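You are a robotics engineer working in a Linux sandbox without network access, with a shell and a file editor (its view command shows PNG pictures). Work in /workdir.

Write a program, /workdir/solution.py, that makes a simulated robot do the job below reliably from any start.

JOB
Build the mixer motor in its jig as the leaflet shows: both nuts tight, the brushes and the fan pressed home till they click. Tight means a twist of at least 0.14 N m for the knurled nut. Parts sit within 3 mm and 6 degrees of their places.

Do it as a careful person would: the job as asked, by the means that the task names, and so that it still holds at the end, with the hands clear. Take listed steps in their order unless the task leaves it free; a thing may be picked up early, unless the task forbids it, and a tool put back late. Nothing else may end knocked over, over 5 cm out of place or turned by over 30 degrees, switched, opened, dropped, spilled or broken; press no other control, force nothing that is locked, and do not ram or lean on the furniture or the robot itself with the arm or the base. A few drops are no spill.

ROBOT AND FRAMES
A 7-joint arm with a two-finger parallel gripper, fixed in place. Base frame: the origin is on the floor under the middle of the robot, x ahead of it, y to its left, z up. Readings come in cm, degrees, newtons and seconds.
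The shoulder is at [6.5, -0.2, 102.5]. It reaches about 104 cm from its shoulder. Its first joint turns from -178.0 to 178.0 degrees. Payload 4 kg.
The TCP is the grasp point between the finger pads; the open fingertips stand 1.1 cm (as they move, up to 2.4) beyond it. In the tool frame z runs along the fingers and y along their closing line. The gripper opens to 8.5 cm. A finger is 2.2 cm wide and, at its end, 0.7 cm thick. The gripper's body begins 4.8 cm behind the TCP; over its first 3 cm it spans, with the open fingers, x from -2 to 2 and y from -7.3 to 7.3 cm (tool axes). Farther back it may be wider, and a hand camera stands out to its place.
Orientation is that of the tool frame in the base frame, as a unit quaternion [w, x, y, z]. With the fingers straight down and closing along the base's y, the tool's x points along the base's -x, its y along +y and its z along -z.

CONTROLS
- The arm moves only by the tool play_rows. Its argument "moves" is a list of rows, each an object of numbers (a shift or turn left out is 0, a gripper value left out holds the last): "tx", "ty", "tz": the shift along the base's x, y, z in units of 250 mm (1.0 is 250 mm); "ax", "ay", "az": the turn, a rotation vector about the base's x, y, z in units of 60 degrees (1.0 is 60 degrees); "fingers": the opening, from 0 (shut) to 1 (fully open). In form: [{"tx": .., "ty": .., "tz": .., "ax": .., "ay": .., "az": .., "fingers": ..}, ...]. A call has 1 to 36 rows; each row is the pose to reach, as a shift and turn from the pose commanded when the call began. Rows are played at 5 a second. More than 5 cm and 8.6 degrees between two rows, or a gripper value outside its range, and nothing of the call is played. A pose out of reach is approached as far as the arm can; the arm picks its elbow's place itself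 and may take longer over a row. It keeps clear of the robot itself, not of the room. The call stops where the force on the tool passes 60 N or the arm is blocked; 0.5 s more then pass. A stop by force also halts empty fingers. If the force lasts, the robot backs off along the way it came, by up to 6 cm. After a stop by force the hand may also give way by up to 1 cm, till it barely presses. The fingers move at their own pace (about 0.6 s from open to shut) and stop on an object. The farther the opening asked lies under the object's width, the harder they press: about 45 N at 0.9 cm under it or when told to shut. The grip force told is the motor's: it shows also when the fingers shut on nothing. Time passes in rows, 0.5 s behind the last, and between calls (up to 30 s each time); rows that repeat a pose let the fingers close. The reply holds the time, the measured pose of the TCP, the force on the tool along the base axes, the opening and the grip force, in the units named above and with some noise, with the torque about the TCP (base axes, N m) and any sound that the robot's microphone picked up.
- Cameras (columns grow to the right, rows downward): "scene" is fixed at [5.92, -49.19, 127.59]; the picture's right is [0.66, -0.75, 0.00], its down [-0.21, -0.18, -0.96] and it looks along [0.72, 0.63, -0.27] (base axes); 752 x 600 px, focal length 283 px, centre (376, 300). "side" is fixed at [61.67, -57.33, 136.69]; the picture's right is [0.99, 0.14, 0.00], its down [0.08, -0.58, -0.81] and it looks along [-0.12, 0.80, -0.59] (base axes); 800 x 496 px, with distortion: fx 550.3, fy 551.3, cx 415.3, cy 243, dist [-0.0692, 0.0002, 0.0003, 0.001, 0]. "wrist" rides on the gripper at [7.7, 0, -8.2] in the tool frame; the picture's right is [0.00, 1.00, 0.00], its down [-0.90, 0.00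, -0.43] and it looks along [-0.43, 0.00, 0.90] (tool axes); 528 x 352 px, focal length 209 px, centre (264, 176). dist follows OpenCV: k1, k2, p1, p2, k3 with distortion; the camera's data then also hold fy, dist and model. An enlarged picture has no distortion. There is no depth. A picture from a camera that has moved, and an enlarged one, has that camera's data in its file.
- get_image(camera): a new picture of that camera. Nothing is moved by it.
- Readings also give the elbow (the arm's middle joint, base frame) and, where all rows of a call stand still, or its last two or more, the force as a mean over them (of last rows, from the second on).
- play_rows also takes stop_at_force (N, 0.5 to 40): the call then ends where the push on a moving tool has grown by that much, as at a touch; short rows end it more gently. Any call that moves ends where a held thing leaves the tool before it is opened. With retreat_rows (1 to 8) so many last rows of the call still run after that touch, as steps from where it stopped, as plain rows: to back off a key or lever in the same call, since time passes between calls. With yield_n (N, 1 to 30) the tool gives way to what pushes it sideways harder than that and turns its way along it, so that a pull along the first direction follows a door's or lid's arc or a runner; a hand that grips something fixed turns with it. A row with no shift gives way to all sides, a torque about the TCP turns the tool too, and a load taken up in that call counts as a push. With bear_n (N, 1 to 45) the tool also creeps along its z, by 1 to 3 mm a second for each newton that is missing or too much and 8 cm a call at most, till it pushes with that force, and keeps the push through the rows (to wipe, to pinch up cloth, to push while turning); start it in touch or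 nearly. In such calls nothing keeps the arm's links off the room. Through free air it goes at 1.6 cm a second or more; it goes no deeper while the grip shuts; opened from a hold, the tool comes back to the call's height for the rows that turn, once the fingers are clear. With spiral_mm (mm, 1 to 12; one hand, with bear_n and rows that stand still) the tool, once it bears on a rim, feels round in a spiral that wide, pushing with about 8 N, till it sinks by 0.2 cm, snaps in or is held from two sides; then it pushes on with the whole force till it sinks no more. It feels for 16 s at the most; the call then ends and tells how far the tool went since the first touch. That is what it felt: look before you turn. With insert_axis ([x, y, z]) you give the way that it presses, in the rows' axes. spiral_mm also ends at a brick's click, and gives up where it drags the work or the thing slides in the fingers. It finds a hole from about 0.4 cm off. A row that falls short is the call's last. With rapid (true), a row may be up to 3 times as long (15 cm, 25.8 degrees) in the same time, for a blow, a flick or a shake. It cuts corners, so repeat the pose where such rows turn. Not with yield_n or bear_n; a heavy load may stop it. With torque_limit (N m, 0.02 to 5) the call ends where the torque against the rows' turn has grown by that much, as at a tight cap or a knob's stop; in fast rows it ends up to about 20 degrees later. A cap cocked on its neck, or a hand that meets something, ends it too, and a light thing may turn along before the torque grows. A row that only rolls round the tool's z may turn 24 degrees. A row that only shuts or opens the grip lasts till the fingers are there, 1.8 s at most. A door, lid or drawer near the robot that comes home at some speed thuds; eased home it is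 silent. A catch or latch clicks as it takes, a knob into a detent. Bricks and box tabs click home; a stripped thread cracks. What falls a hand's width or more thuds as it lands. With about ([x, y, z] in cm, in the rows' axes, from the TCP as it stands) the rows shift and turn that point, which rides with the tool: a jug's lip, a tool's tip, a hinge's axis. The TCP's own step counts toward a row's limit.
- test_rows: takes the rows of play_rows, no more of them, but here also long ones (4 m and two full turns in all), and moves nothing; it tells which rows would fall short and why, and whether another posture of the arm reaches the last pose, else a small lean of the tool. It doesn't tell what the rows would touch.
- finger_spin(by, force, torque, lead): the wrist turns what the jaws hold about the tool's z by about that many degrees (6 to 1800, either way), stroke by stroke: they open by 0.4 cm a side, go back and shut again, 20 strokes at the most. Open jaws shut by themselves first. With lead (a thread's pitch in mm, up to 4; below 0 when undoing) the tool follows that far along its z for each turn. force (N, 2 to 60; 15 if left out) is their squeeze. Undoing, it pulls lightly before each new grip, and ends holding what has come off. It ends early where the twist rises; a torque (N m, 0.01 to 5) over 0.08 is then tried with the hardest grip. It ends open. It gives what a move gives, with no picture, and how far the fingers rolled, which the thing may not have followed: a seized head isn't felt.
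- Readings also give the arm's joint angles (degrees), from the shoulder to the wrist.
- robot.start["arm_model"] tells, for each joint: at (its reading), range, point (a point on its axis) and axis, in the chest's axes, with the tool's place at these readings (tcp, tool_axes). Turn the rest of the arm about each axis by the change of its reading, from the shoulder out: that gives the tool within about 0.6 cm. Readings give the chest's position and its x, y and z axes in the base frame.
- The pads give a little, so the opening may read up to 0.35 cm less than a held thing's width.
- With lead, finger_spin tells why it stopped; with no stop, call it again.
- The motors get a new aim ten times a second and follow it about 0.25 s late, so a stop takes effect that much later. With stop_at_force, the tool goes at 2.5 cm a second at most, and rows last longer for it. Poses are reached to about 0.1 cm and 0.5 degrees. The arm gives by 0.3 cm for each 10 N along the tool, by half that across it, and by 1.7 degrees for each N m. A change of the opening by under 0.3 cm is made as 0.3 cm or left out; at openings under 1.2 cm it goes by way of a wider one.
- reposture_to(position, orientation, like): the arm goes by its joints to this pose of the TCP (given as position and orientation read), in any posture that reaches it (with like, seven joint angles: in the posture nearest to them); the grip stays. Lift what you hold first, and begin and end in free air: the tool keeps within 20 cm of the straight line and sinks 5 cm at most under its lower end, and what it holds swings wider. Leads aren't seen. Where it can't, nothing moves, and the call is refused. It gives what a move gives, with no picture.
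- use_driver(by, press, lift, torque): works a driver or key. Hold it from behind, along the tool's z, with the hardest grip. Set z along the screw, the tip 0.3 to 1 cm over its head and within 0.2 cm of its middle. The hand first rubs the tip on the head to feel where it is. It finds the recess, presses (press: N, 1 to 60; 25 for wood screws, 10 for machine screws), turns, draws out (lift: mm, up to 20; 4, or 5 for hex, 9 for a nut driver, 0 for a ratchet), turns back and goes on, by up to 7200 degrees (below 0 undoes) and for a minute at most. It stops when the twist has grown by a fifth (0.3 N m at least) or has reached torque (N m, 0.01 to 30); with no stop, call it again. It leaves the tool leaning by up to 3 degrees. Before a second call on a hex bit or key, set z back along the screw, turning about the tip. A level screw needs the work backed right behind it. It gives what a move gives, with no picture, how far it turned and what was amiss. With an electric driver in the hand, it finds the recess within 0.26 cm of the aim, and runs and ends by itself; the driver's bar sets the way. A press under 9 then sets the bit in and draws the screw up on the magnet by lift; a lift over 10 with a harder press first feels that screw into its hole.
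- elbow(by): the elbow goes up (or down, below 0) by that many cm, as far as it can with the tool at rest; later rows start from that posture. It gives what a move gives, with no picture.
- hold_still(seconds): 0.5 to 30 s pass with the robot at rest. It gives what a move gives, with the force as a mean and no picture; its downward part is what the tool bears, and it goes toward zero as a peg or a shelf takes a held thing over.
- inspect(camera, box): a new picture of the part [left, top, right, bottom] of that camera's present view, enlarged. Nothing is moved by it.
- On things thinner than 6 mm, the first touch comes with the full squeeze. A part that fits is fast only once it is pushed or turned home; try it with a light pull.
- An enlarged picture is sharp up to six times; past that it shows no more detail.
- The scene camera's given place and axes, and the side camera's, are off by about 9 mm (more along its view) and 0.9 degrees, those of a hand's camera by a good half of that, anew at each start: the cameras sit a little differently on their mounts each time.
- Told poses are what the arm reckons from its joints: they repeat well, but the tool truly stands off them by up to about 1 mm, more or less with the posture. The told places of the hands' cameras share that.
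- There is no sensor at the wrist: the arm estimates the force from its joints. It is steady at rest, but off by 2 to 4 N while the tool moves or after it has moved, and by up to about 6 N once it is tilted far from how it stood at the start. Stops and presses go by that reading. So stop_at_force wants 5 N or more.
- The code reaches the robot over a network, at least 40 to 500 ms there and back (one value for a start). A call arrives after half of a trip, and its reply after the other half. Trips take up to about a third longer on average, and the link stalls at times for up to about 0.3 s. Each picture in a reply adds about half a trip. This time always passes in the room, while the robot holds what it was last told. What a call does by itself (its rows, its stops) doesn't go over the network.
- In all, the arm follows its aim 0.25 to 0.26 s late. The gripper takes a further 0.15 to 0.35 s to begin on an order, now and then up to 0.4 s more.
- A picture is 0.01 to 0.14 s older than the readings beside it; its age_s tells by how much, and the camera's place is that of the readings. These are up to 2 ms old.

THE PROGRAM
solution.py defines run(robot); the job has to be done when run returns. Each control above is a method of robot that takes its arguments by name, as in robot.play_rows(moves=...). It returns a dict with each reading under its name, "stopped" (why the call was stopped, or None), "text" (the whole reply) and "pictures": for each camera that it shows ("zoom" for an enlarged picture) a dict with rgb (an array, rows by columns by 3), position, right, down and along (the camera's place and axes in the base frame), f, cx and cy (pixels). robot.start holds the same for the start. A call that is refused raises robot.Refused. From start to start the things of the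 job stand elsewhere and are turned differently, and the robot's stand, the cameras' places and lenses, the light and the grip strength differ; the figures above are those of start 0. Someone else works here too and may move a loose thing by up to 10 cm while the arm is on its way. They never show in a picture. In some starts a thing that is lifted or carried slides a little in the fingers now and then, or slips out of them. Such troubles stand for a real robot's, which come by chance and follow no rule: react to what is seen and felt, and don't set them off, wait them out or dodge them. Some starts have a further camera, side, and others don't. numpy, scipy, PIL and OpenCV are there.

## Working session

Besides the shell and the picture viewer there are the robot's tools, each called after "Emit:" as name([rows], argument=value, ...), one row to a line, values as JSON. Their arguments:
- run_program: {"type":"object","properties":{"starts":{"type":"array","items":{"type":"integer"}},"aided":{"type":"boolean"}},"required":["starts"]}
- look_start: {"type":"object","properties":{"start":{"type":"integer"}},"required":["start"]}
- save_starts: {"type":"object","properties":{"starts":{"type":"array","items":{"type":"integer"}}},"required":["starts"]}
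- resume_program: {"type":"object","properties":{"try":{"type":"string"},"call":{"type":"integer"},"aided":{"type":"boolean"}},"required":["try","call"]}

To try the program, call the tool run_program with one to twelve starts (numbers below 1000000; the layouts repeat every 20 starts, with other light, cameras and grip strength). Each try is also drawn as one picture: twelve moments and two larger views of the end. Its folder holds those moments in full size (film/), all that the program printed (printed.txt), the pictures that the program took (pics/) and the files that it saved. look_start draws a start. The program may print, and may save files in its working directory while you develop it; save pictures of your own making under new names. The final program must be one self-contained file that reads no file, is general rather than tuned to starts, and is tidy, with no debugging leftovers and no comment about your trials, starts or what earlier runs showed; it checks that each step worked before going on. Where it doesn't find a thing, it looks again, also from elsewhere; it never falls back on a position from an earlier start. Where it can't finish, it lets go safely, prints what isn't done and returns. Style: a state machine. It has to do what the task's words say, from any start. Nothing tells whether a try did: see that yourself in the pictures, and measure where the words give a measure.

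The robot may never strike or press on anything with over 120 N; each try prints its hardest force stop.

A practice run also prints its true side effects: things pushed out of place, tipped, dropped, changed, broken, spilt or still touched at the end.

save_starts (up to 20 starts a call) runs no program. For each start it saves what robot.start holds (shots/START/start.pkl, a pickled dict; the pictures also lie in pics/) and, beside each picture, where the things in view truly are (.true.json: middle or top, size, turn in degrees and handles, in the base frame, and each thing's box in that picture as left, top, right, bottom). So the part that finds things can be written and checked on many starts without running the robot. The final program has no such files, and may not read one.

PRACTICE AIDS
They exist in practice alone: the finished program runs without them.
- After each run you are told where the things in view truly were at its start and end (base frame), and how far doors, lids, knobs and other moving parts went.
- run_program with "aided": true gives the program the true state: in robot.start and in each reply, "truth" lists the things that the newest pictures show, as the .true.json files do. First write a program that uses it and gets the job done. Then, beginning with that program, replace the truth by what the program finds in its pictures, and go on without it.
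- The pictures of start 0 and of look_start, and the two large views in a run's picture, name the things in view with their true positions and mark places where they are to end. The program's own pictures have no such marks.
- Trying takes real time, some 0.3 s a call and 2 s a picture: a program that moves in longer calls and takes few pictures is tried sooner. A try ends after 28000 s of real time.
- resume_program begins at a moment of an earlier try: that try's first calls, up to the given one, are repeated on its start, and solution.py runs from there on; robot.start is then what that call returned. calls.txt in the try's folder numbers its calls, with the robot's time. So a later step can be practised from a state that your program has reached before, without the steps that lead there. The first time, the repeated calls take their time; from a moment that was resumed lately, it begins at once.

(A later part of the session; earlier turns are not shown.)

Emit:
run_program(starts=[410,411,412,413,414,415,416,417,418,419], aided=false)

```text
start 410: the program ran to its end; ended at 1750 s after 732 calls; force stops 0; side effects: none; picture: runs/091_start410/film.png
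truly, at the start (base frame, cm): lower bracket middle [13.7, 54.1, 80.3], turned 123.0 degrees; sealed bearing middle [50.8, 28.0, 73.7], turned -44.0 degrees; mixer armature middle [29.7, 55.7, 73.8], turned 24.0 degrees; air baffle middle [44.6, 57.7, 72.8], turned -158.0 degrees; field coil middle [27.4, 48.7, 75.6], turned -52.0 degrees; upper bracket middle [69.2, 10.9, 73.7], turned -19.0 degrees; sealed bearing middle [55.2, 23.8, 73.7], turned -44.0 degrees; spacer sleeve middle [36.8, 31.1, 74.1], turned 99.0 degrees; spacer sleeve middle [48.0, 50.2, 74.1], turned 116.0 degrees; knurled nut middle [70.6, 31.8, 72.8], turned -82.0 degrees; carbon brush middle [59.0, 33.4, 72.7], turned -24.0 degrees; knurled nut middle [53.6, 18.3, 73.6], turned 49.0 degrees; carbon brush middle [63.6, 31.4, 72.7], turned -24.0 degrees; cooling fan middle [62.4, 35.3, 72.8], turned -26.0 degrees; parts board middle [52.8, 21.3, 73.0], turned -44.0 degrees
truly, at the end (base frame, cm): lower bracket middle [38.7, 38.8, 81.3], turned 134.0 degrees; sealed bearing middle [38.8, 38.8, 75.1], turned -46.0 degrees; mixer armature middle [38.8, 38.8, 82.6], turned -169.0 degrees; air baffle middle [38.7, 38.8, 77.5], turned -46.0 degrees; field coil middle [38.8, 38.8, 80.9], turned -46.0 degrees; upper bracket middle [38.8, 38.8, 86.9], turned 134.0 degrees; sealed bearing middle [38.8, 38.8, 88.9], turned -25.0 degrees; spacer sleeve middle [36.0, 41.6, 85.5], turned 98.0 degrees; spacer sleeve middle [41.5, 35.9, 85.5], turned 170.0 degrees; knurled nut middle [41.5, 36.0, 89.0], turned -145.0 degrees; carbon brush middle [36.4, 36.5, 86.0], turned -46.0 degrees; knurled nut middle [36.0, 41.6, 89.0], turned 113.0 degrees; carbon brush middle [41.1, 41.1, 86.0], turned 134.0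 degrees; cooling fan middle [38.8, 38.8, 90.9], turned -45.0 degrees; parts board middle [52.8, 21.3, 73.0], turned -44.0 degrees

start 411: the program ran to its end; ended at 1606 s after 735 calls; force stops 0; side effects: none; picture: runs/091_start411/film.png
truly, at the start (base frame, cm): lower bracket middle [28.4, 53.2, 80.3], turned -149.0 degrees; sealed bearing middle [48.5, 30.3, 73.7], turned -41.0 degrees; mixer armature middle [47.1, 51.6, 73.8], turned 153.0 degrees; air baffle middle [4.5, 70.6, 72.8], turned -91.0 degrees; field coil middle [19.7, 47.1, 75.6], turned -41.0 degrees; upper bracket middle [38.5, 61.3, 73.7], turned 65.0 degrees; sealed bearing middle [53.1, 26.4, 73.7], turned -41.0 degrees; spacer sleeve middle [38.0, 28.1, 74.1], turned -22.0 degrees; spacer sleeve middle [47.1, 41.1, 74.1], turned -113.0 degrees; knurled nut middle [40.6, 51.6, 72.8], turned 11.0 degrees; carbon brush middle [54.9, 42.1, 72.7], turned -44.0 degrees; knurled nut middle [62.1, 45.7, 72.8], turned -96.0 degrees; carbon brush middle [64.7, 35.9, 72.7], turned -48.0 degrees; cooling fan middle [67.1, 17.9, 72.8], turned 120.0 degrees; parts board middle [50.8, 23.7, 73.0], turned -41.0 degrees
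truly, at the end (base frame, cm): lower bracket middle [35.2, 42.3, 81.3], turned 134.0 degrees; sealed bearing middle [35.2, 42.3, 75.1], turned -69.0 degrees; mixer armature middle [35.2, 42.3, 82.6], turned 68.0 degrees; air baffle middle [35.3, 42.3, 77.5], turned -45.0 degrees; field coil middle [35.3, 42.3, 80.9], turned -46.0 degrees; upper bracket middle [35.3, 42.3, 86.9], turned 134.0 degrees; sealed bearing middle [35.2, 42.3, 88.9], turned -24.0 degrees; spacer sleeve middle [32.5, 45.1, 85.5], turned 41.0 degrees; spacer sleeve middle [38.0, 39.5, 85.5], turned -54.0 degrees; knurled nut middle [37.9, 39.5, 89.0], turned 37.0 degrees; carbon brush middle [37.6, 44.6, 86.0], turned 134.0 degrees; knurled nut middle [32.5, 45.1, 89.0], turned -57.0 degrees; carbon brush middle [32.9, 40.0, 86.0], turned -46.0 degrees; cooling fan middle [35.2, 42.3, 90.9], turned -165.0 degrees; parts board middle [50.8, 23.7, 73.0], turned -40.0 degrees

start 412: the program ran to its end; ended at 2007 s after 925 calls; force stops 0; side effects: none; picture: runs/091_start412/film.png
truly, at the start (base frame, cm): lower bracket middle [29.6, 51.6, 80.3], turned -104.0 degrees; sealed bearing middle [50.9, 26.3, 73.7], turned -47.0 degrees; mixer armature middle [33.4, 66.4, 73.8], turned -167.0 degrees; air baffle middle [13.8, 71.1, 72.8], turned 60.0 degrees; field coil middle [45.8, 51.0, 75.6], turned -45.0 degrees; upper bracket middle [36.1, 30.1, 73.7], turned 79.0 degrees; sealed bearing middle [55.0, 21.9, 73.7], turned -47.0 degrees; spacer sleeve middle [49.0, 29.2, 74.9], turned 160.0 degrees; spacer sleeve middle [62.5, 5.7, 74.1], turned -127.0 degrees; knurled nut middle [58.1, 31.1, 72.8], turned -94.0 degrees; carbon brush middle [64.6, 26.2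, 72.7], turned -33.0 degrees; knurled nut middle [66.4, 31.9, 72.8], turned -115.0 degrees; carbon brush middle [67.8, 23.9, 72.7], turned -29.0 degrees; cooling fan middle [71.8, 15.4, 72.8], turned 159.0 degrees; parts board middle [52.5, 19.5, 73.0], turned -47.0 degrees
truly, at the end (base frame, cm): lower bracket middle [38.7, 38.8, 81.3], turned -46.0 degrees; sealed bearing middle [38.7, 38.8, 75.2], turned -108.0 degrees; mixer armature middle [38.7, 38.7, 82.6], turned -135.0 degrees; air baffle middle [38.8, 38.7, 77.5], turned 134.0 degrees; field coil middle [38.8, 38.7, 80.9], turned -46.0 degrees; upper bracket middle [38.8, 38.7, 86.9], turned -46.0 degrees; sealed bearing middle [38.7, 38.7, 88.9], turned -27.0 degrees; spacer sleeve middle [36.0, 41.5, 85.5], turned -130.0 degrees; spacer sleeve middle [41.4, 35.9, 85.5], turned 23.0 degrees; knurled nut middle [36.0, 41.6, 89.0], turned -45.0 degrees; carbon brush middle [36.4, 36.4, 86.0], turned -46.0 degrees; knurled nut middle [41.5, 36.0, 89.0], turned -2.0 degrees; carbon brush middle [41.1, 41.0, 86.0], turned 134.0 degrees; cooling fan middle [38.7, 38.7, 90.9], turned -134.0 degrees; parts board middle [52.5, 19.6, 73.0], turned -47.0 degrees

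start 413: the program ran to its end; ended at 1584 s after 741 calls; force stops 0; side effects: none; picture: runs/091_start413/film.png
truly, at the start (base frame, cm): lower bracket middle [57.7, 47.0, 80.3], turned -27.0 degrees; sealed bearing middle [43.3, 26.1, 73.7], turned -86.0 degrees; mixer armature middle [36.2, 73.3, 73.8], turned -64.0 degrees; air baffle middle [34.1, 46.1, 72.8], turned -52.0 degrees; field coil middle [43.5, 58.8, 75.6], turned 17.0 degrees; upper bracket middle [55.6, 22.4, 73.7], turned -89.0 degrees; sealed bearing middle [43.7, 20.1, 73.7], turned -86.0 degrees; spacer sleeve middle [58.8, 39.5, 74.1], turned 68.0 degrees; spacer sleeve middle [45.9, 5.5, 74.1], turned 19.0 degrees; knurled nut middle [71.4, 6.9, 72.8], turned -94.0 degrees; carbon brush middle [50.3, 14.9, 72.7], turned -107.0 degrees; knurled nut middle [34.7, 18.1, 73.6], turned 147.0 degrees; carbon brush middle [62.7, 15.3, 72.7], turned -110.0 degrees; cooling fan middle [66.3, 14.7, 73.1], turned 145.0 degrees; parts board middle [40.2, 19.8, 73.0], turned -86.0 degrees
truly, at the end (base frame, cm): lower bracket middle [44.8, 40.0, 81.3], turned -90.0 degrees; sealed bearing middle [44.8, 40.0, 75.1], turned -76.0 degrees; mixer armature middle [44.8, 40.0, 82.6], turned 90.0 degrees; air baffle middle [44.8, 40.0, 77.5], turned -90.0 degrees; field coil middle [44.8, 40.1, 80.9], turned 90.0 degrees; upper bracket middle [44.8, 40.0, 86.9], turned -90.0 degrees; sealed bearing middle [44.8, 40.0, 88.8], turned -69.0 degrees; spacer sleeve middle [44.8, 44.0, 85.5], turned 91.0 degrees; spacer sleeve middle [44.8, 36.2, 85.5], turned 71.0 degrees; knurled nut middle [44.8, 36.1, 89.0], turned -68.0 degrees; carbon brush middle [41.5, 40.1, 86.0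], turned -90.0 degrees; knurled nut middle [44.9, 43.9, 89.0], turned 154.0 degrees; carbon brush middle [48.1, 40.0, 86.0], turned 90.0 degrees; cooling fan middle [44.8, 40.0, 90.9], turned -150.0 degrees; parts board middle [40.2, 19.8, 73.0], turned -86.0 degrees

start 414: the program ran to its end; ended at 1795 s after 889 calls; force stops 0; side effects: none; picture: runs/091_start414/film.png
truly, at the start (base frame, cm): lower bracket middle [24.0, 75.3, 80.3], turned 118.0 degrees; sealed bearing middle [37.7, 37.7, 73.7], turned -45.0 degrees; mixer armature middle [31.7, 66.0, 73.8], turned -167.0 degrees; air baffle middle [2.8, 68.3, 72.8], turned -51.0 degrees; field coil middle [15.5, 58.4, 75.6], turned 47.0 degrees; upper bracket middle [46.0, 52.8, 73.7], turned 31.0 degrees; sealed bearing middle [41.9, 33.4, 73.7], turned -45.0 degrees; spacer sleeve middle [49.2, 60.3, 74.1], turned -53.0 degrees; spacer sleeve middle [17.7, 46.2, 74.1], turned -175.0 degrees; knurled nut middle [16.0, 50.3, 72.8], turned -50.0 degrees; carbon brush middle [47.6, 39.3, 72.7], turned -13.0 degrees; knurled nut middle [35.4, 53.7, 72.8], turned 157.0 degrees; carbon brush middle [53.2, 39.0, 72.7], turned -44.0 degrees; cooling fan middle [58.0, 23.7, 72.8], turned 4.0 degrees
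truly, at the end (base frame, cm): lower bracket middle [28.1, 49.4, 81.3], turned 134.0 degrees; sealed bearing middle [28.1, 49.4, 75.1], turned -21.0 degrees; mixer armature middle [28.1, 49.4, 82.6], turned 135.0 degrees; air baffle middle [28.1, 49.4, 77.5], turned -46.0 degrees; field coil middle [28.2, 49.4, 80.9], turned 134.0 degrees; upper bracket middle [28.1, 49.4, 86.9], turned 134.0 degrees; sealed bearing middle [28.1, 49.4, 88.8], turned 2.0 degrees; spacer sleeve middle [30.9, 46.6, 85.5], turned -2.0 degrees; spacer sleeve middle [25.4, 52.2, 85.5], turned -147.0 degrees; knurled nut middle [30.9, 46.6, 89.0], turned -32.0 degrees; carbon brush middle [25.8, 47.1, 86.0], turned -46.0 degrees; knurled nut middle [25.4, 52.2, 89.0], turned 179.0 degrees; carbon brush middle [30.5, 51.7, 86.0], turned 134.0 degrees; cooling fan middle [28.1, 49.4, 90.9], turned 134.0 degrees; parts board middle [39.5, 31.0, 73.0], turned -45.0 degrees

start 415: the program ran to its end; ended at 1699 s after 724 calls; force stops 0; side effects: none; picture: runs/091_start415/film.png
truly, at the start (base frame, cm): lower bracket middle [28.2, 64.2, 80.3], turned -118.0 degrees; sealed bearing middle [43.0, 28.2, 73.7], turned -45.0 degrees; mixer armature middle [5.2, 72.8, 73.8], turned 133.0 degrees; air baffle middle [-0.1, 64.2, 72.9], turned 61.0 degrees; field coil middle [19.4, 45.4, 75.6], turned -110.0 degrees; upper bracket middle [38.8, 53.1, 73.7], turned -45.0 degrees; sealed bearing middle [47.2, 23.9, 73.7], turned -45.0 degrees; spacer sleeve middle [61.2, 21.2, 74.1], turned 41.0 degrees; spacer sleeve middle [26.6, 32.4, 74.1], turned 62.0 degrees; knurled nut middle [76.7, 32.7, 72.8], turned -166.0 degrees; carbon brush middle [62.0, 32.8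, 72.7], turned -32.0 degrees; knurled nut middle [32.5, 22.0, 72.8], turned -153.0 degrees; carbon brush middle [59.6, 24.7, 72.7], turned -50.0 degrees; cooling fan middle [48.9, 8.0, 72.8], turned -54.0 degrees; parts board middle [44.8, 21.4, 73.0], turned -45.0 degrees
truly, at the end (base frame, cm): lower bracket middle [31.7, 38.8, 81.3], turned 134.0 degrees; mixer armature middle [31.7, 38.7, 82.6], turned -151.0 degrees; air baffle middle [31.7, 38.8, 77.5], turned 135.0 degrees; field coil middle [31.7, 38.7, 80.9], turned -46.0 degrees; upper bracket middle [31.7, 38.8, 86.9], turned -45.0 degrees; sealed bearing middle [31.7, 38.8, 88.8], turned -16.0 degrees; spacer sleeve middle [29.0, 41.5, 85.5], turned 124.0 degrees; spacer sleeve middle [34.4, 36.0, 85.5], turned 62.0 degrees; knurled nut middle [28.9, 41.5, 89.0], turned -96.0 degrees; carbon brush middle [34.1, 41.1, 86.0], turned 135.0 degrees; knurled nut middle [34.4, 36.0, 89.0], turned -112.0 degrees; carbon brush middle [29.4, 36.5, 86.0], turned -45.0 degrees; cooling fan middle [31.7, 38.7, 90.9], turned 105.0 degrees; parts board middle [44.8, 21.4, 73.0], turned -45.0 degrees

start 416: the program ran to its end; ended at 1676 s after 681 calls; force stops 0; side effects: none; picture: runs/091_start416/film.png
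truly, at the start (base frame, cm): lower bracket middle [35.2, 62.4, 80.3], turned 80.0 degrees; sealed bearing middle [50.0, 35.2, 73.7], turned -45.0 degrees; mixer armature middle [16.8, 64.1, 73.8], turned 35.0 degrees; air baffle middle [5.9, 67.6, 72.8], turned -164.0 degrees; field coil middle [21.3, 47.5, 75.6], turned 163.0 degrees; upper bracket middle [33.4, 41.1, 73.7], turned -159.0 degrees; sealed bearing middle [54.3, 31.0, 73.7], turned -45.0 degrees; spacer sleeve middle [61.5, 39.2, 74.1], turned -75.0 degrees; spacer sleeve middle [42.7, 23.6, 74.1], turned 177.0 degrees; knurled nut middle [39.7, 28.7, 72.8], turned -124.0 degrees; carbon brush middle [54.2, 39.9, 72.7], turned -48.0 degrees; knurled nut middle [47.4, 22.4, 72.8], turned 19.0 degrees; carbon brush middle [73.4, 33.0, 72.7], turned -43.0 degrees; cooling fan middle [49.4, 47.3, 72.8], turned 179.0 degrees; parts board middle [51.8, 28.5, 73.0], turned -45.0 degrees
truly, at the end (base frame, cm): lower bracket middle [38.7, 45.8, 81.3], turned 134.0 degrees; sealed bearing middle [38.8, 45.8, 75.1], turned -37.0 degrees; mixer armature middle [38.7, 45.8, 82.6], turned 135.0 degrees; air baffle middle [38.7, 45.8, 77.5], turned -46.0 degrees; field coil middle [38.7, 45.8, 80.9], turned -46.0 degrees; upper bracket middle [38.8, 45.8, 86.9], turned -46.0 degrees; sealed bearing middle [38.7, 45.8, 88.9], turned -31.0 degrees; spacer sleeve middle [41.5, 43.0, 85.5], turned -5.0 degrees; spacer sleeve middle [36.0, 48.6, 85.5], turned -130.0 degrees; knurled nut middle [36.0, 48.6, 89.0], turned -84.0 degrees; carbon brush middle [36.4, 43.5, 86.0], turned -46.0 degrees; knurled nut middle [41.5, 43.1, 89.0], turned 59.0 degrees; carbon brush middle [41.1, 48.1, 86.0], turned 135.0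 degrees; cooling fan middle [38.7, 45.8, 90.9], turned -133.0 degrees; parts board middle [51.8, 28.5, 73.0], turned -45.0 degrees

start 417: the program ran to its end; ended at 2704 s after 1393 calls; force stops 0; side effects: none; picture: runs/091_start417/film.png
truly, at the start (base frame, cm): lower bracket middle [24.7, 54.8, 80.3], turned 172.0 degrees; sealed bearing middle [50.0, 36.0, 73.7], turned -50.0 degrees; mixer armature middle [31.9, 81.8, 73.8], turned 67.0 degrees; air baffle middle [43.1, 67.3, 72.8], turned -167.0 degrees; field coil middle [8.1, 75.0, 75.6], turned 20.0 degrees; upper bracket middle [48.1, 49.5, 73.7], turned 58.0 degrees; sealed bearing middle [53.9, 31.4, 73.7], turned -50.0 degrees; spacer sleeve middle [38.1, 36.3, 74.1], turned 49.0 degrees; spacer sleeve middle [71.2, 55.0, 74.1], turned 3.0 degrees; knurled nut middle [57.6, 21.7, 73.6], turned -21.0 degrees; carbon brush middle [56.1, 45.4, 72.7], turned -33.0 degrees; knurled nut middle [70.5, 22.4, 72.8], turned -51.0 degrees; carbon brush middle [61.8, 43.4, 72.7], turned -43.0 degrees; cooling fan middle [72.3, 29.2, 72.8], turned 135.0 degrees; parts board middle [51.2, 29.1, 73.0], turned -50.0 degrees
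truly, at the end (base frame, cm): lower bracket middle [38.7, 45.9, 81.3], turned 135.0 degrees; sealed bearing middle [57.5, 40.9, 73.1], turned -4.0 degrees; mixer armature middle [38.7, 45.9, 82.6], turned 101.0 degrees; air baffle middle [38.6, 45.9, 77.5], turned 134.0 degrees; field coil middle [38.7, 45.9, 80.9], turned -45.0 degrees; upper bracket middle [38.7, 45.9, 86.9], turned 135.0 degrees; sealed bearing middle [38.7, 45.9, 75.1], turned -36.0 degrees; spacer sleeve middle [35.9, 48.6, 85.5], turned 120.0 degrees; spacer sleeve middle [41.5, 43.1, 85.5], turned 89.0 degrees; knurled nut middle [57.6, 21.7, 73.6], turned -21.0 degrees; carbon brush middle [56.1, 45.4, 72.7], turned -33.0 degrees; knurled nut middle [70.5, 22.4, 72.8], turned -51.0 degrees; carbon brush middle [61.8, 43.4, 72.7], turned -43.0 degrees; cooling fan middle [72.3, 29.2, 72.8], turned 135.0 degrees
Not done: upper bearing, nut, nut, brush, brush, fan. Stopped because no bearing is to be found.

start 418: the program ran to its end; ended at 1761 s after 770 calls; force stops 0; side effects: none; picture: runs/091_start418/film.png
truly, at the start (base frame, cm): lower bracket middle [26.4, 52.3, 80.3], turned -127.0 degrees; sealed bearing middle [52.3, 27.1, 73.7], turned -45.0 degrees; mixer armature middle [31.0, 34.7, 73.8], turned -163.0 degrees; air baffle middle [7.2, 69.2, 72.8], turned -2.0 degrees; field coil middle [46.3, 58.2, 75.6], turned 59.0 degrees; upper bracket middle [58.0, 37.8, 73.7], turned 89.0 degrees; sealed bearing middle [56.5, 22.8, 73.7], turned -45.0 degrees; spacer sleeve middle [39.7, 27.4, 74.1], turned -38.0 degrees; spacer sleeve middle [73.6, 37.4, 74.1], turned -127.0 degrees; knurled nut middle [62.5, 6.2, 72.8], turned -163.0 degrees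; carbon brush middle [68.2, 31.3, 72.7], turned -35.0 degrees; knurled nut middle [41.1, 50.3, 72.8], turned 21.0 degrees; carbon brush middle [68.8, 19.0, 72.7], turned -38.0 degrees; cooling fan middle [47.3, 22.4, 74.0], turned -125.0 degrees; parts board middle [54.1, 20.3, 73.0], turned -45.0 degrees
truly, at the end (base frame, cm): lower bracket middle [38.7, 38.8, 81.3], turned 134.0 degrees; mixer armature middle [38.8, 38.8, 82.6], turned -124.0 degrees; air baffle middle [38.7, 38.7, 77.5], turned -46.0 degrees; field coil middle [38.8, 38.8, 80.9], turned 134.0 degrees; upper bracket middle [38.8, 38.8, 86.9], turned 134.0 degrees; sealed bearing middle [38.8, 38.8, 88.9], turned -26.0 degrees; spacer sleeve middle [41.5, 35.9, 85.5], turned -93.0 degrees; spacer sleeve middle [36.1, 41.6, 85.5], turned -173.0 degrees; knurled nut middle [36.0, 41.5, 89.0], turned -88.0 degrees; carbon brush middle [41.2, 41.0, 86.0], turned 134.0 degrees; knurled nut middle [41.5, 36.0, 89.0], turned 47.0 degrees; carbon brush middle [36.5, 36.5, 86.0], turned -46.0 degrees; cooling fan middle [38.8, 38.8, 90.9], turned 45.0 degrees

start 419: the program ran to its end; ended at 2725 s after 1242 calls; force stops 0; side effects: none; picture: runs/091_start419/film.png
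truly, at the start (base frame, cm): lower bracket middle [39.5, 62.3, 80.3], turned -150.0 degrees; sealed bearing middle [53.6, 31.7, 73.7], turned -45.0 degrees; mixer armature middle [53.4, 49.4, 73.8], turned 49.0 degrees; air baffle middle [12.2, 65.0, 72.8], turned -114.0 degrees; field coil middle [27.2, 53.4, 75.6], turned -158.0 degrees; upper bracket middle [69.2, 11.4, 73.7], turned 151.0 degrees; sealed bearing middle [57.8, 27.5, 73.7], turned -45.0 degrees; spacer sleeve middle [45.7, 22.1, 74.1], turned 10.0 degrees; spacer sleeve middle [33.4, 41.8, 74.1], turned 73.0 degrees; knurled nut middle [74.7, 38.7, 72.8], turned 70.0 degrees; carbon brush middle [67.1, 39.9, 72.7], turned -79.0 degrees; knurled nut middle [60.0, 35.3, 72.8], turned -54.0 degrees; carbon brush middle [73.4, 31.4, 72.7], turned -59.0 degrees; cooling fan middle [75.1, 28.5, 72.8], turned 70.0 degrees; parts board middle [55.4, 25.0, 73.0], turned -45.0 degrees
truly, at the end (base frame, cm): lower bracket middle [42.3, 42.3, 81.3], turned 134.0 degrees; sealed bearing middle [42.3, 42.3, 75.1], turned -32.0 degrees; mixer armature middle [42.3, 42.3, 82.6], turned 19.0 degrees; air baffle middle [42.2, 42.3, 77.5], turned -46.0 degrees; field coil middle [42.2, 42.3, 80.9], turned -46.0 degrees; upper bracket middle [42.3, 42.3, 86.9], turned 134.0 degrees; sealed bearing middle [42.3, 42.3, 88.9], turned -29.0 degrees; spacer sleeve middle [39.5, 45.1, 85.5], turned 86.0 degrees; spacer sleeve middle [45.0, 39.5, 85.5], turned 85.0 degrees; knurled nut middle [39.5, 45.1, 89.0], turned 29.0 degrees; carbon brush middle [44.6, 44.6, 86.0], turned 134.0 degrees; knurled nut middle [45.0, 39.5, 89.0], turned -122.0 degrees; carbon brush middle [39.9, 40.0, 86.0], turned -46.0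 degrees; cooling fan middle [42.3, 42.3, 90.9], turned 45.0 degrees; parts board middle [55.4, 25.0, 73.0], turned -45.0 degrees
```

```bash
cd /workdir; cmp solution.py /tmp/solution_v091.py && echo same; cat dev/pic.py; for s in 417 419 412 414; do echo "--- $s"; awk '{print $4}' runs/091_start$s/calls.txt | sort | uniq -c | tr '\n' ' '; echo; ls runs/091_start$s/pics | grep -c png; done; cat runs/091_start41*/printed.txt
```

```text
same
# pic.py run_dir call... -> picture files of those inspect calls
import sys,glob,os
d='/workdir/runs/'+sys.argv[1]
calls=[int(l.split()[0]) for l in open(d+'/calls.txt') if l.split()[-1]=='inspect']
pics=sorted(glob.glob(d+'/pics/*_zoom.png'),key=lambda f:int(os.path.basename(f).split('_')[0]))
m=dict(zip(calls,pics)); print(' '.join(m[int(c)] for c in sys.argv[2:]))
--- 417
     10 elbow     603 inspect     777 play_rows       2 reposture_to 
606
--- 419
     10 elbow       6 finger_spin     439 inspect     782 play_rows       3 reposture_to 
442
--- 412
      6 elbow       6 finger_spin     305 inspect     607 play_rows       1 reposture_to 
308
--- 414
      8 elbow       6 finger_spin     274 inspect     570 play_rows       2 reposture_to 
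277
Not done: upper bearing, nut, nut, brush, brush, fan. Stopped because no bearing is to be found.
```

View /workdir/runs/091_start417/film.png

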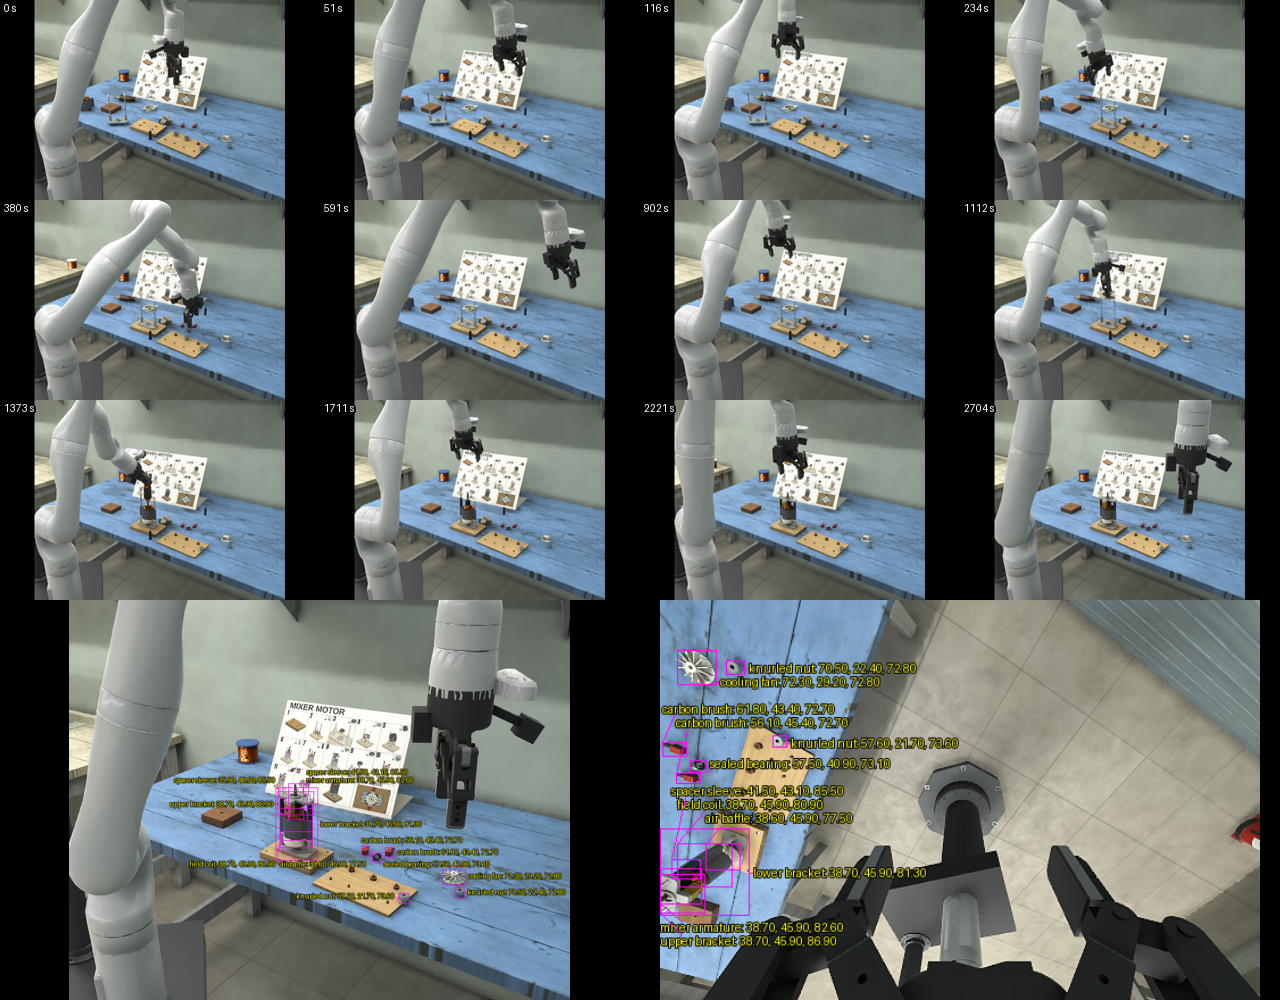

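```bash
cd /workdir && cat > dev/close.py <<'EOF'
# close.py run_dir : list inspect calls that are not survey views (call, time, camera position, file)
import sys,glob,os,json
d='/workdir/runs/'+sys.argv[1]
calls=[(int(l.split()[0]),float(l.split()[1])) for l in open(d+'/calls.txt') if l.split()[-1]=='inspect']
pics=sorted(glob.glob(d+'/pics/*_zoom.png'),key=lambda f:int(os.path.basename(f).split('_')[0]))
lo,hi=(int(a) for a in sys.argv[2:4]); n=0
for (c,t),f in zip(calls,pics):
    if not lo<=c<=hi: continue
    z=json.load(open(f[:-3]+'json')); z=z.get('camera',z)
    p,a=z['position'],z['along']
    import numpy as np
    from PIL import Image
    w,h=Image.open(f).size
    ray=np.array(a)+np.array(z['right'])*(w/2-z['cx'])/z['f']+np.array(z['down'])*(h/2-z['cy'])/z['f']
    hit=np.array(p)+ray*(73.5-p[2])/ray[2]
    if p[2]>111 and w/h>1.45 and abs(z['f']/ (209*2)-1)<0.12: n+=1; continue
    if n: print('   survey x',n); n=0
    print(c,int(t),'z%.0f'%p[2],np.round(hit[:2]),end=' | ')
EOF
python dev/close.py 091_start417 130 1400
```

```text
   survey x 28
186 374 z88 [58. 39.] | 188 380 z87 [58. 40.] | 190 387 z89 [57. 39.] | 193 393 z86 [57. 39.] | 195 396 z90 [57. 39.] |    survey x 27
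255 504 z88 [58. 40.] | 257 510 z87 [58. 41.] |    survey x 27
314 608 z88 [50. 35.] | 316 613 z88 [51. 35.] |    survey x 27
373 711 z88 [57. 40.] | 375 717 z87 [58. 41.] |    survey x 30
438 825 z88 [50. 35.] | 440 831 z88 [51. 36.] |    survey x 28
499 936 z89 [54. 30.] | 501 941 z88 [55. 31.] | 503 947 z91 [54. 31.] | 509 956 z87 [54. 31.] | 511 959 z91 [54. 30.] | 513 975 z90 [39. 45.] | 514 975 z90 [39. 45.] | 520 983 z89 [39. 45.] | 570 1056 z94 [39. 45.] | 572 1064 z98 [37. 46.] | 574 1069 z92 [43. 66.] | 576 1076 z93 [44. 67.] | 578 1084 z89 [43. 67.] | 584 1094 z84 [44. 67.] | 586 1097 z88 [42. 65.] | 588 1107 z103 [28. 47.] | 589 1108 z103 [33. 47.] | 593 1113 z101 [29. 47.] | 600 1133 z97 [37. 47.] | 603 1145 z95 [40. 44.] | 605 1152 z95 [ 9. 76.] | 607 1159 z95 [ 7. 75.] | 609 1164 z92 [ 8. 73.] | 614 1172 z87 [ 8. 73.] | 616 1175 z91 [ 6. 71.] | 619 1192 z106 [26. 47.] | 620 1193 z106 [33. 47.] | 627 1202 z104 [27. 47.] | 635 1224 z101 [35. 46.] | 637 1231 z101 [41. 43.] | 640 1240 z96 [32. 82.] | 642 1246 z96 [33. 81.] | 644 1274 z86 [31. 83.] | 647 1281 z83 [31. 83.] | 649 1284 z87 [34. 84.] | 651 1297 z87 [27. 58.] | 655 1304 z84 [29. 58.] | 660 1313 z98 [28. 58.] | 662 1319 z98 [27. 58.] | 664 1325 z80 [27. 59.] | 670 1335 z76 [27. 59.] | 672 1338 z80 [50. 61.] | 675 1358 z110 [42. 48.] | 676 1360 z110 [39. 46.] | 682 1368 z109 [42. 47.] | 690 1393 z108 [38. 44.] | 694 1413 z108 [40. 47.] | 696 1417 z91 [38. 35.] | 698 1423 z87 [40. 37.] | 700 1433 z89 [38. 35.] | 703 1439 z84 [38. 35.] | 705 1442 z89 [35. 34.] | 707 1456 z104 [42. 34.] | 708 1457 z104 [40. 40.] | 714 1464 z102 [41. 35.] | 721 1482 z101 [39. 45.] | 723 1488 z101 [31. 46.] | 725 1495 z90 [71. 54.] | 727 1500 z89 [73. 54.] | 729 1505 z91 [71. 54.] | 732 1511 z87 [71. 54.] | 734 1514 z91 [71.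 54.] |    survey x 28
795 1625 z90 [60. 57.] | 797 1631 z89 [61. 58.] | 799 1636 z88 [61. 57.] | 801 1642 z88 [60. 57.] |    survey x 27
859 1746 z91 [60. 57.] | 861 1752 z87 [62. 58.] | 863 1759 z91 [60. 57.] | 868 1767 z86 [60. 57.] | 870 1770 z90 [60. 56.] | 873 1782 z106 [45. 37.] | 874 1783 z106 [44. 40.] | 881 1792 z104 [44. 37.] | 888 1810 z101 [42. 38.] | 890 1814 z100 [49. 44.] | 892 1822 z94 [48. 49.] | 894 1828 z94 [49. 50.] | 896 1835 z87 [48. 49.] | 900 1842 z83 [48. 49.] | 902 1845 z87 [47. 46.] | 904 1857 z102 [52. 35.] | 905 1858 z102 [45. 41.] | 912 1867 z100 [51. 37.] | 919 1882 z107 [42. 42.] | 921 1890 z107 [36. 50.] | 923 1895 z88 [53. 31.] | 925 1901 z87 [54. 31.] |    survey x 28
984 2001 z88 [54. 30.] | 986 2007 z88 [55. 31.] |    survey x 27
1043 2104 z88 [58. 40.] | 1045 2110 z87 [58. 41.] |    survey x 54
1157 2303 z90 [71. 67.] | 1159 2307 z100 [72. 67.] |    survey x 85
1334 2604 z88 [68. 62.] | 1336 2609 z87 [68. 62.] | 
```

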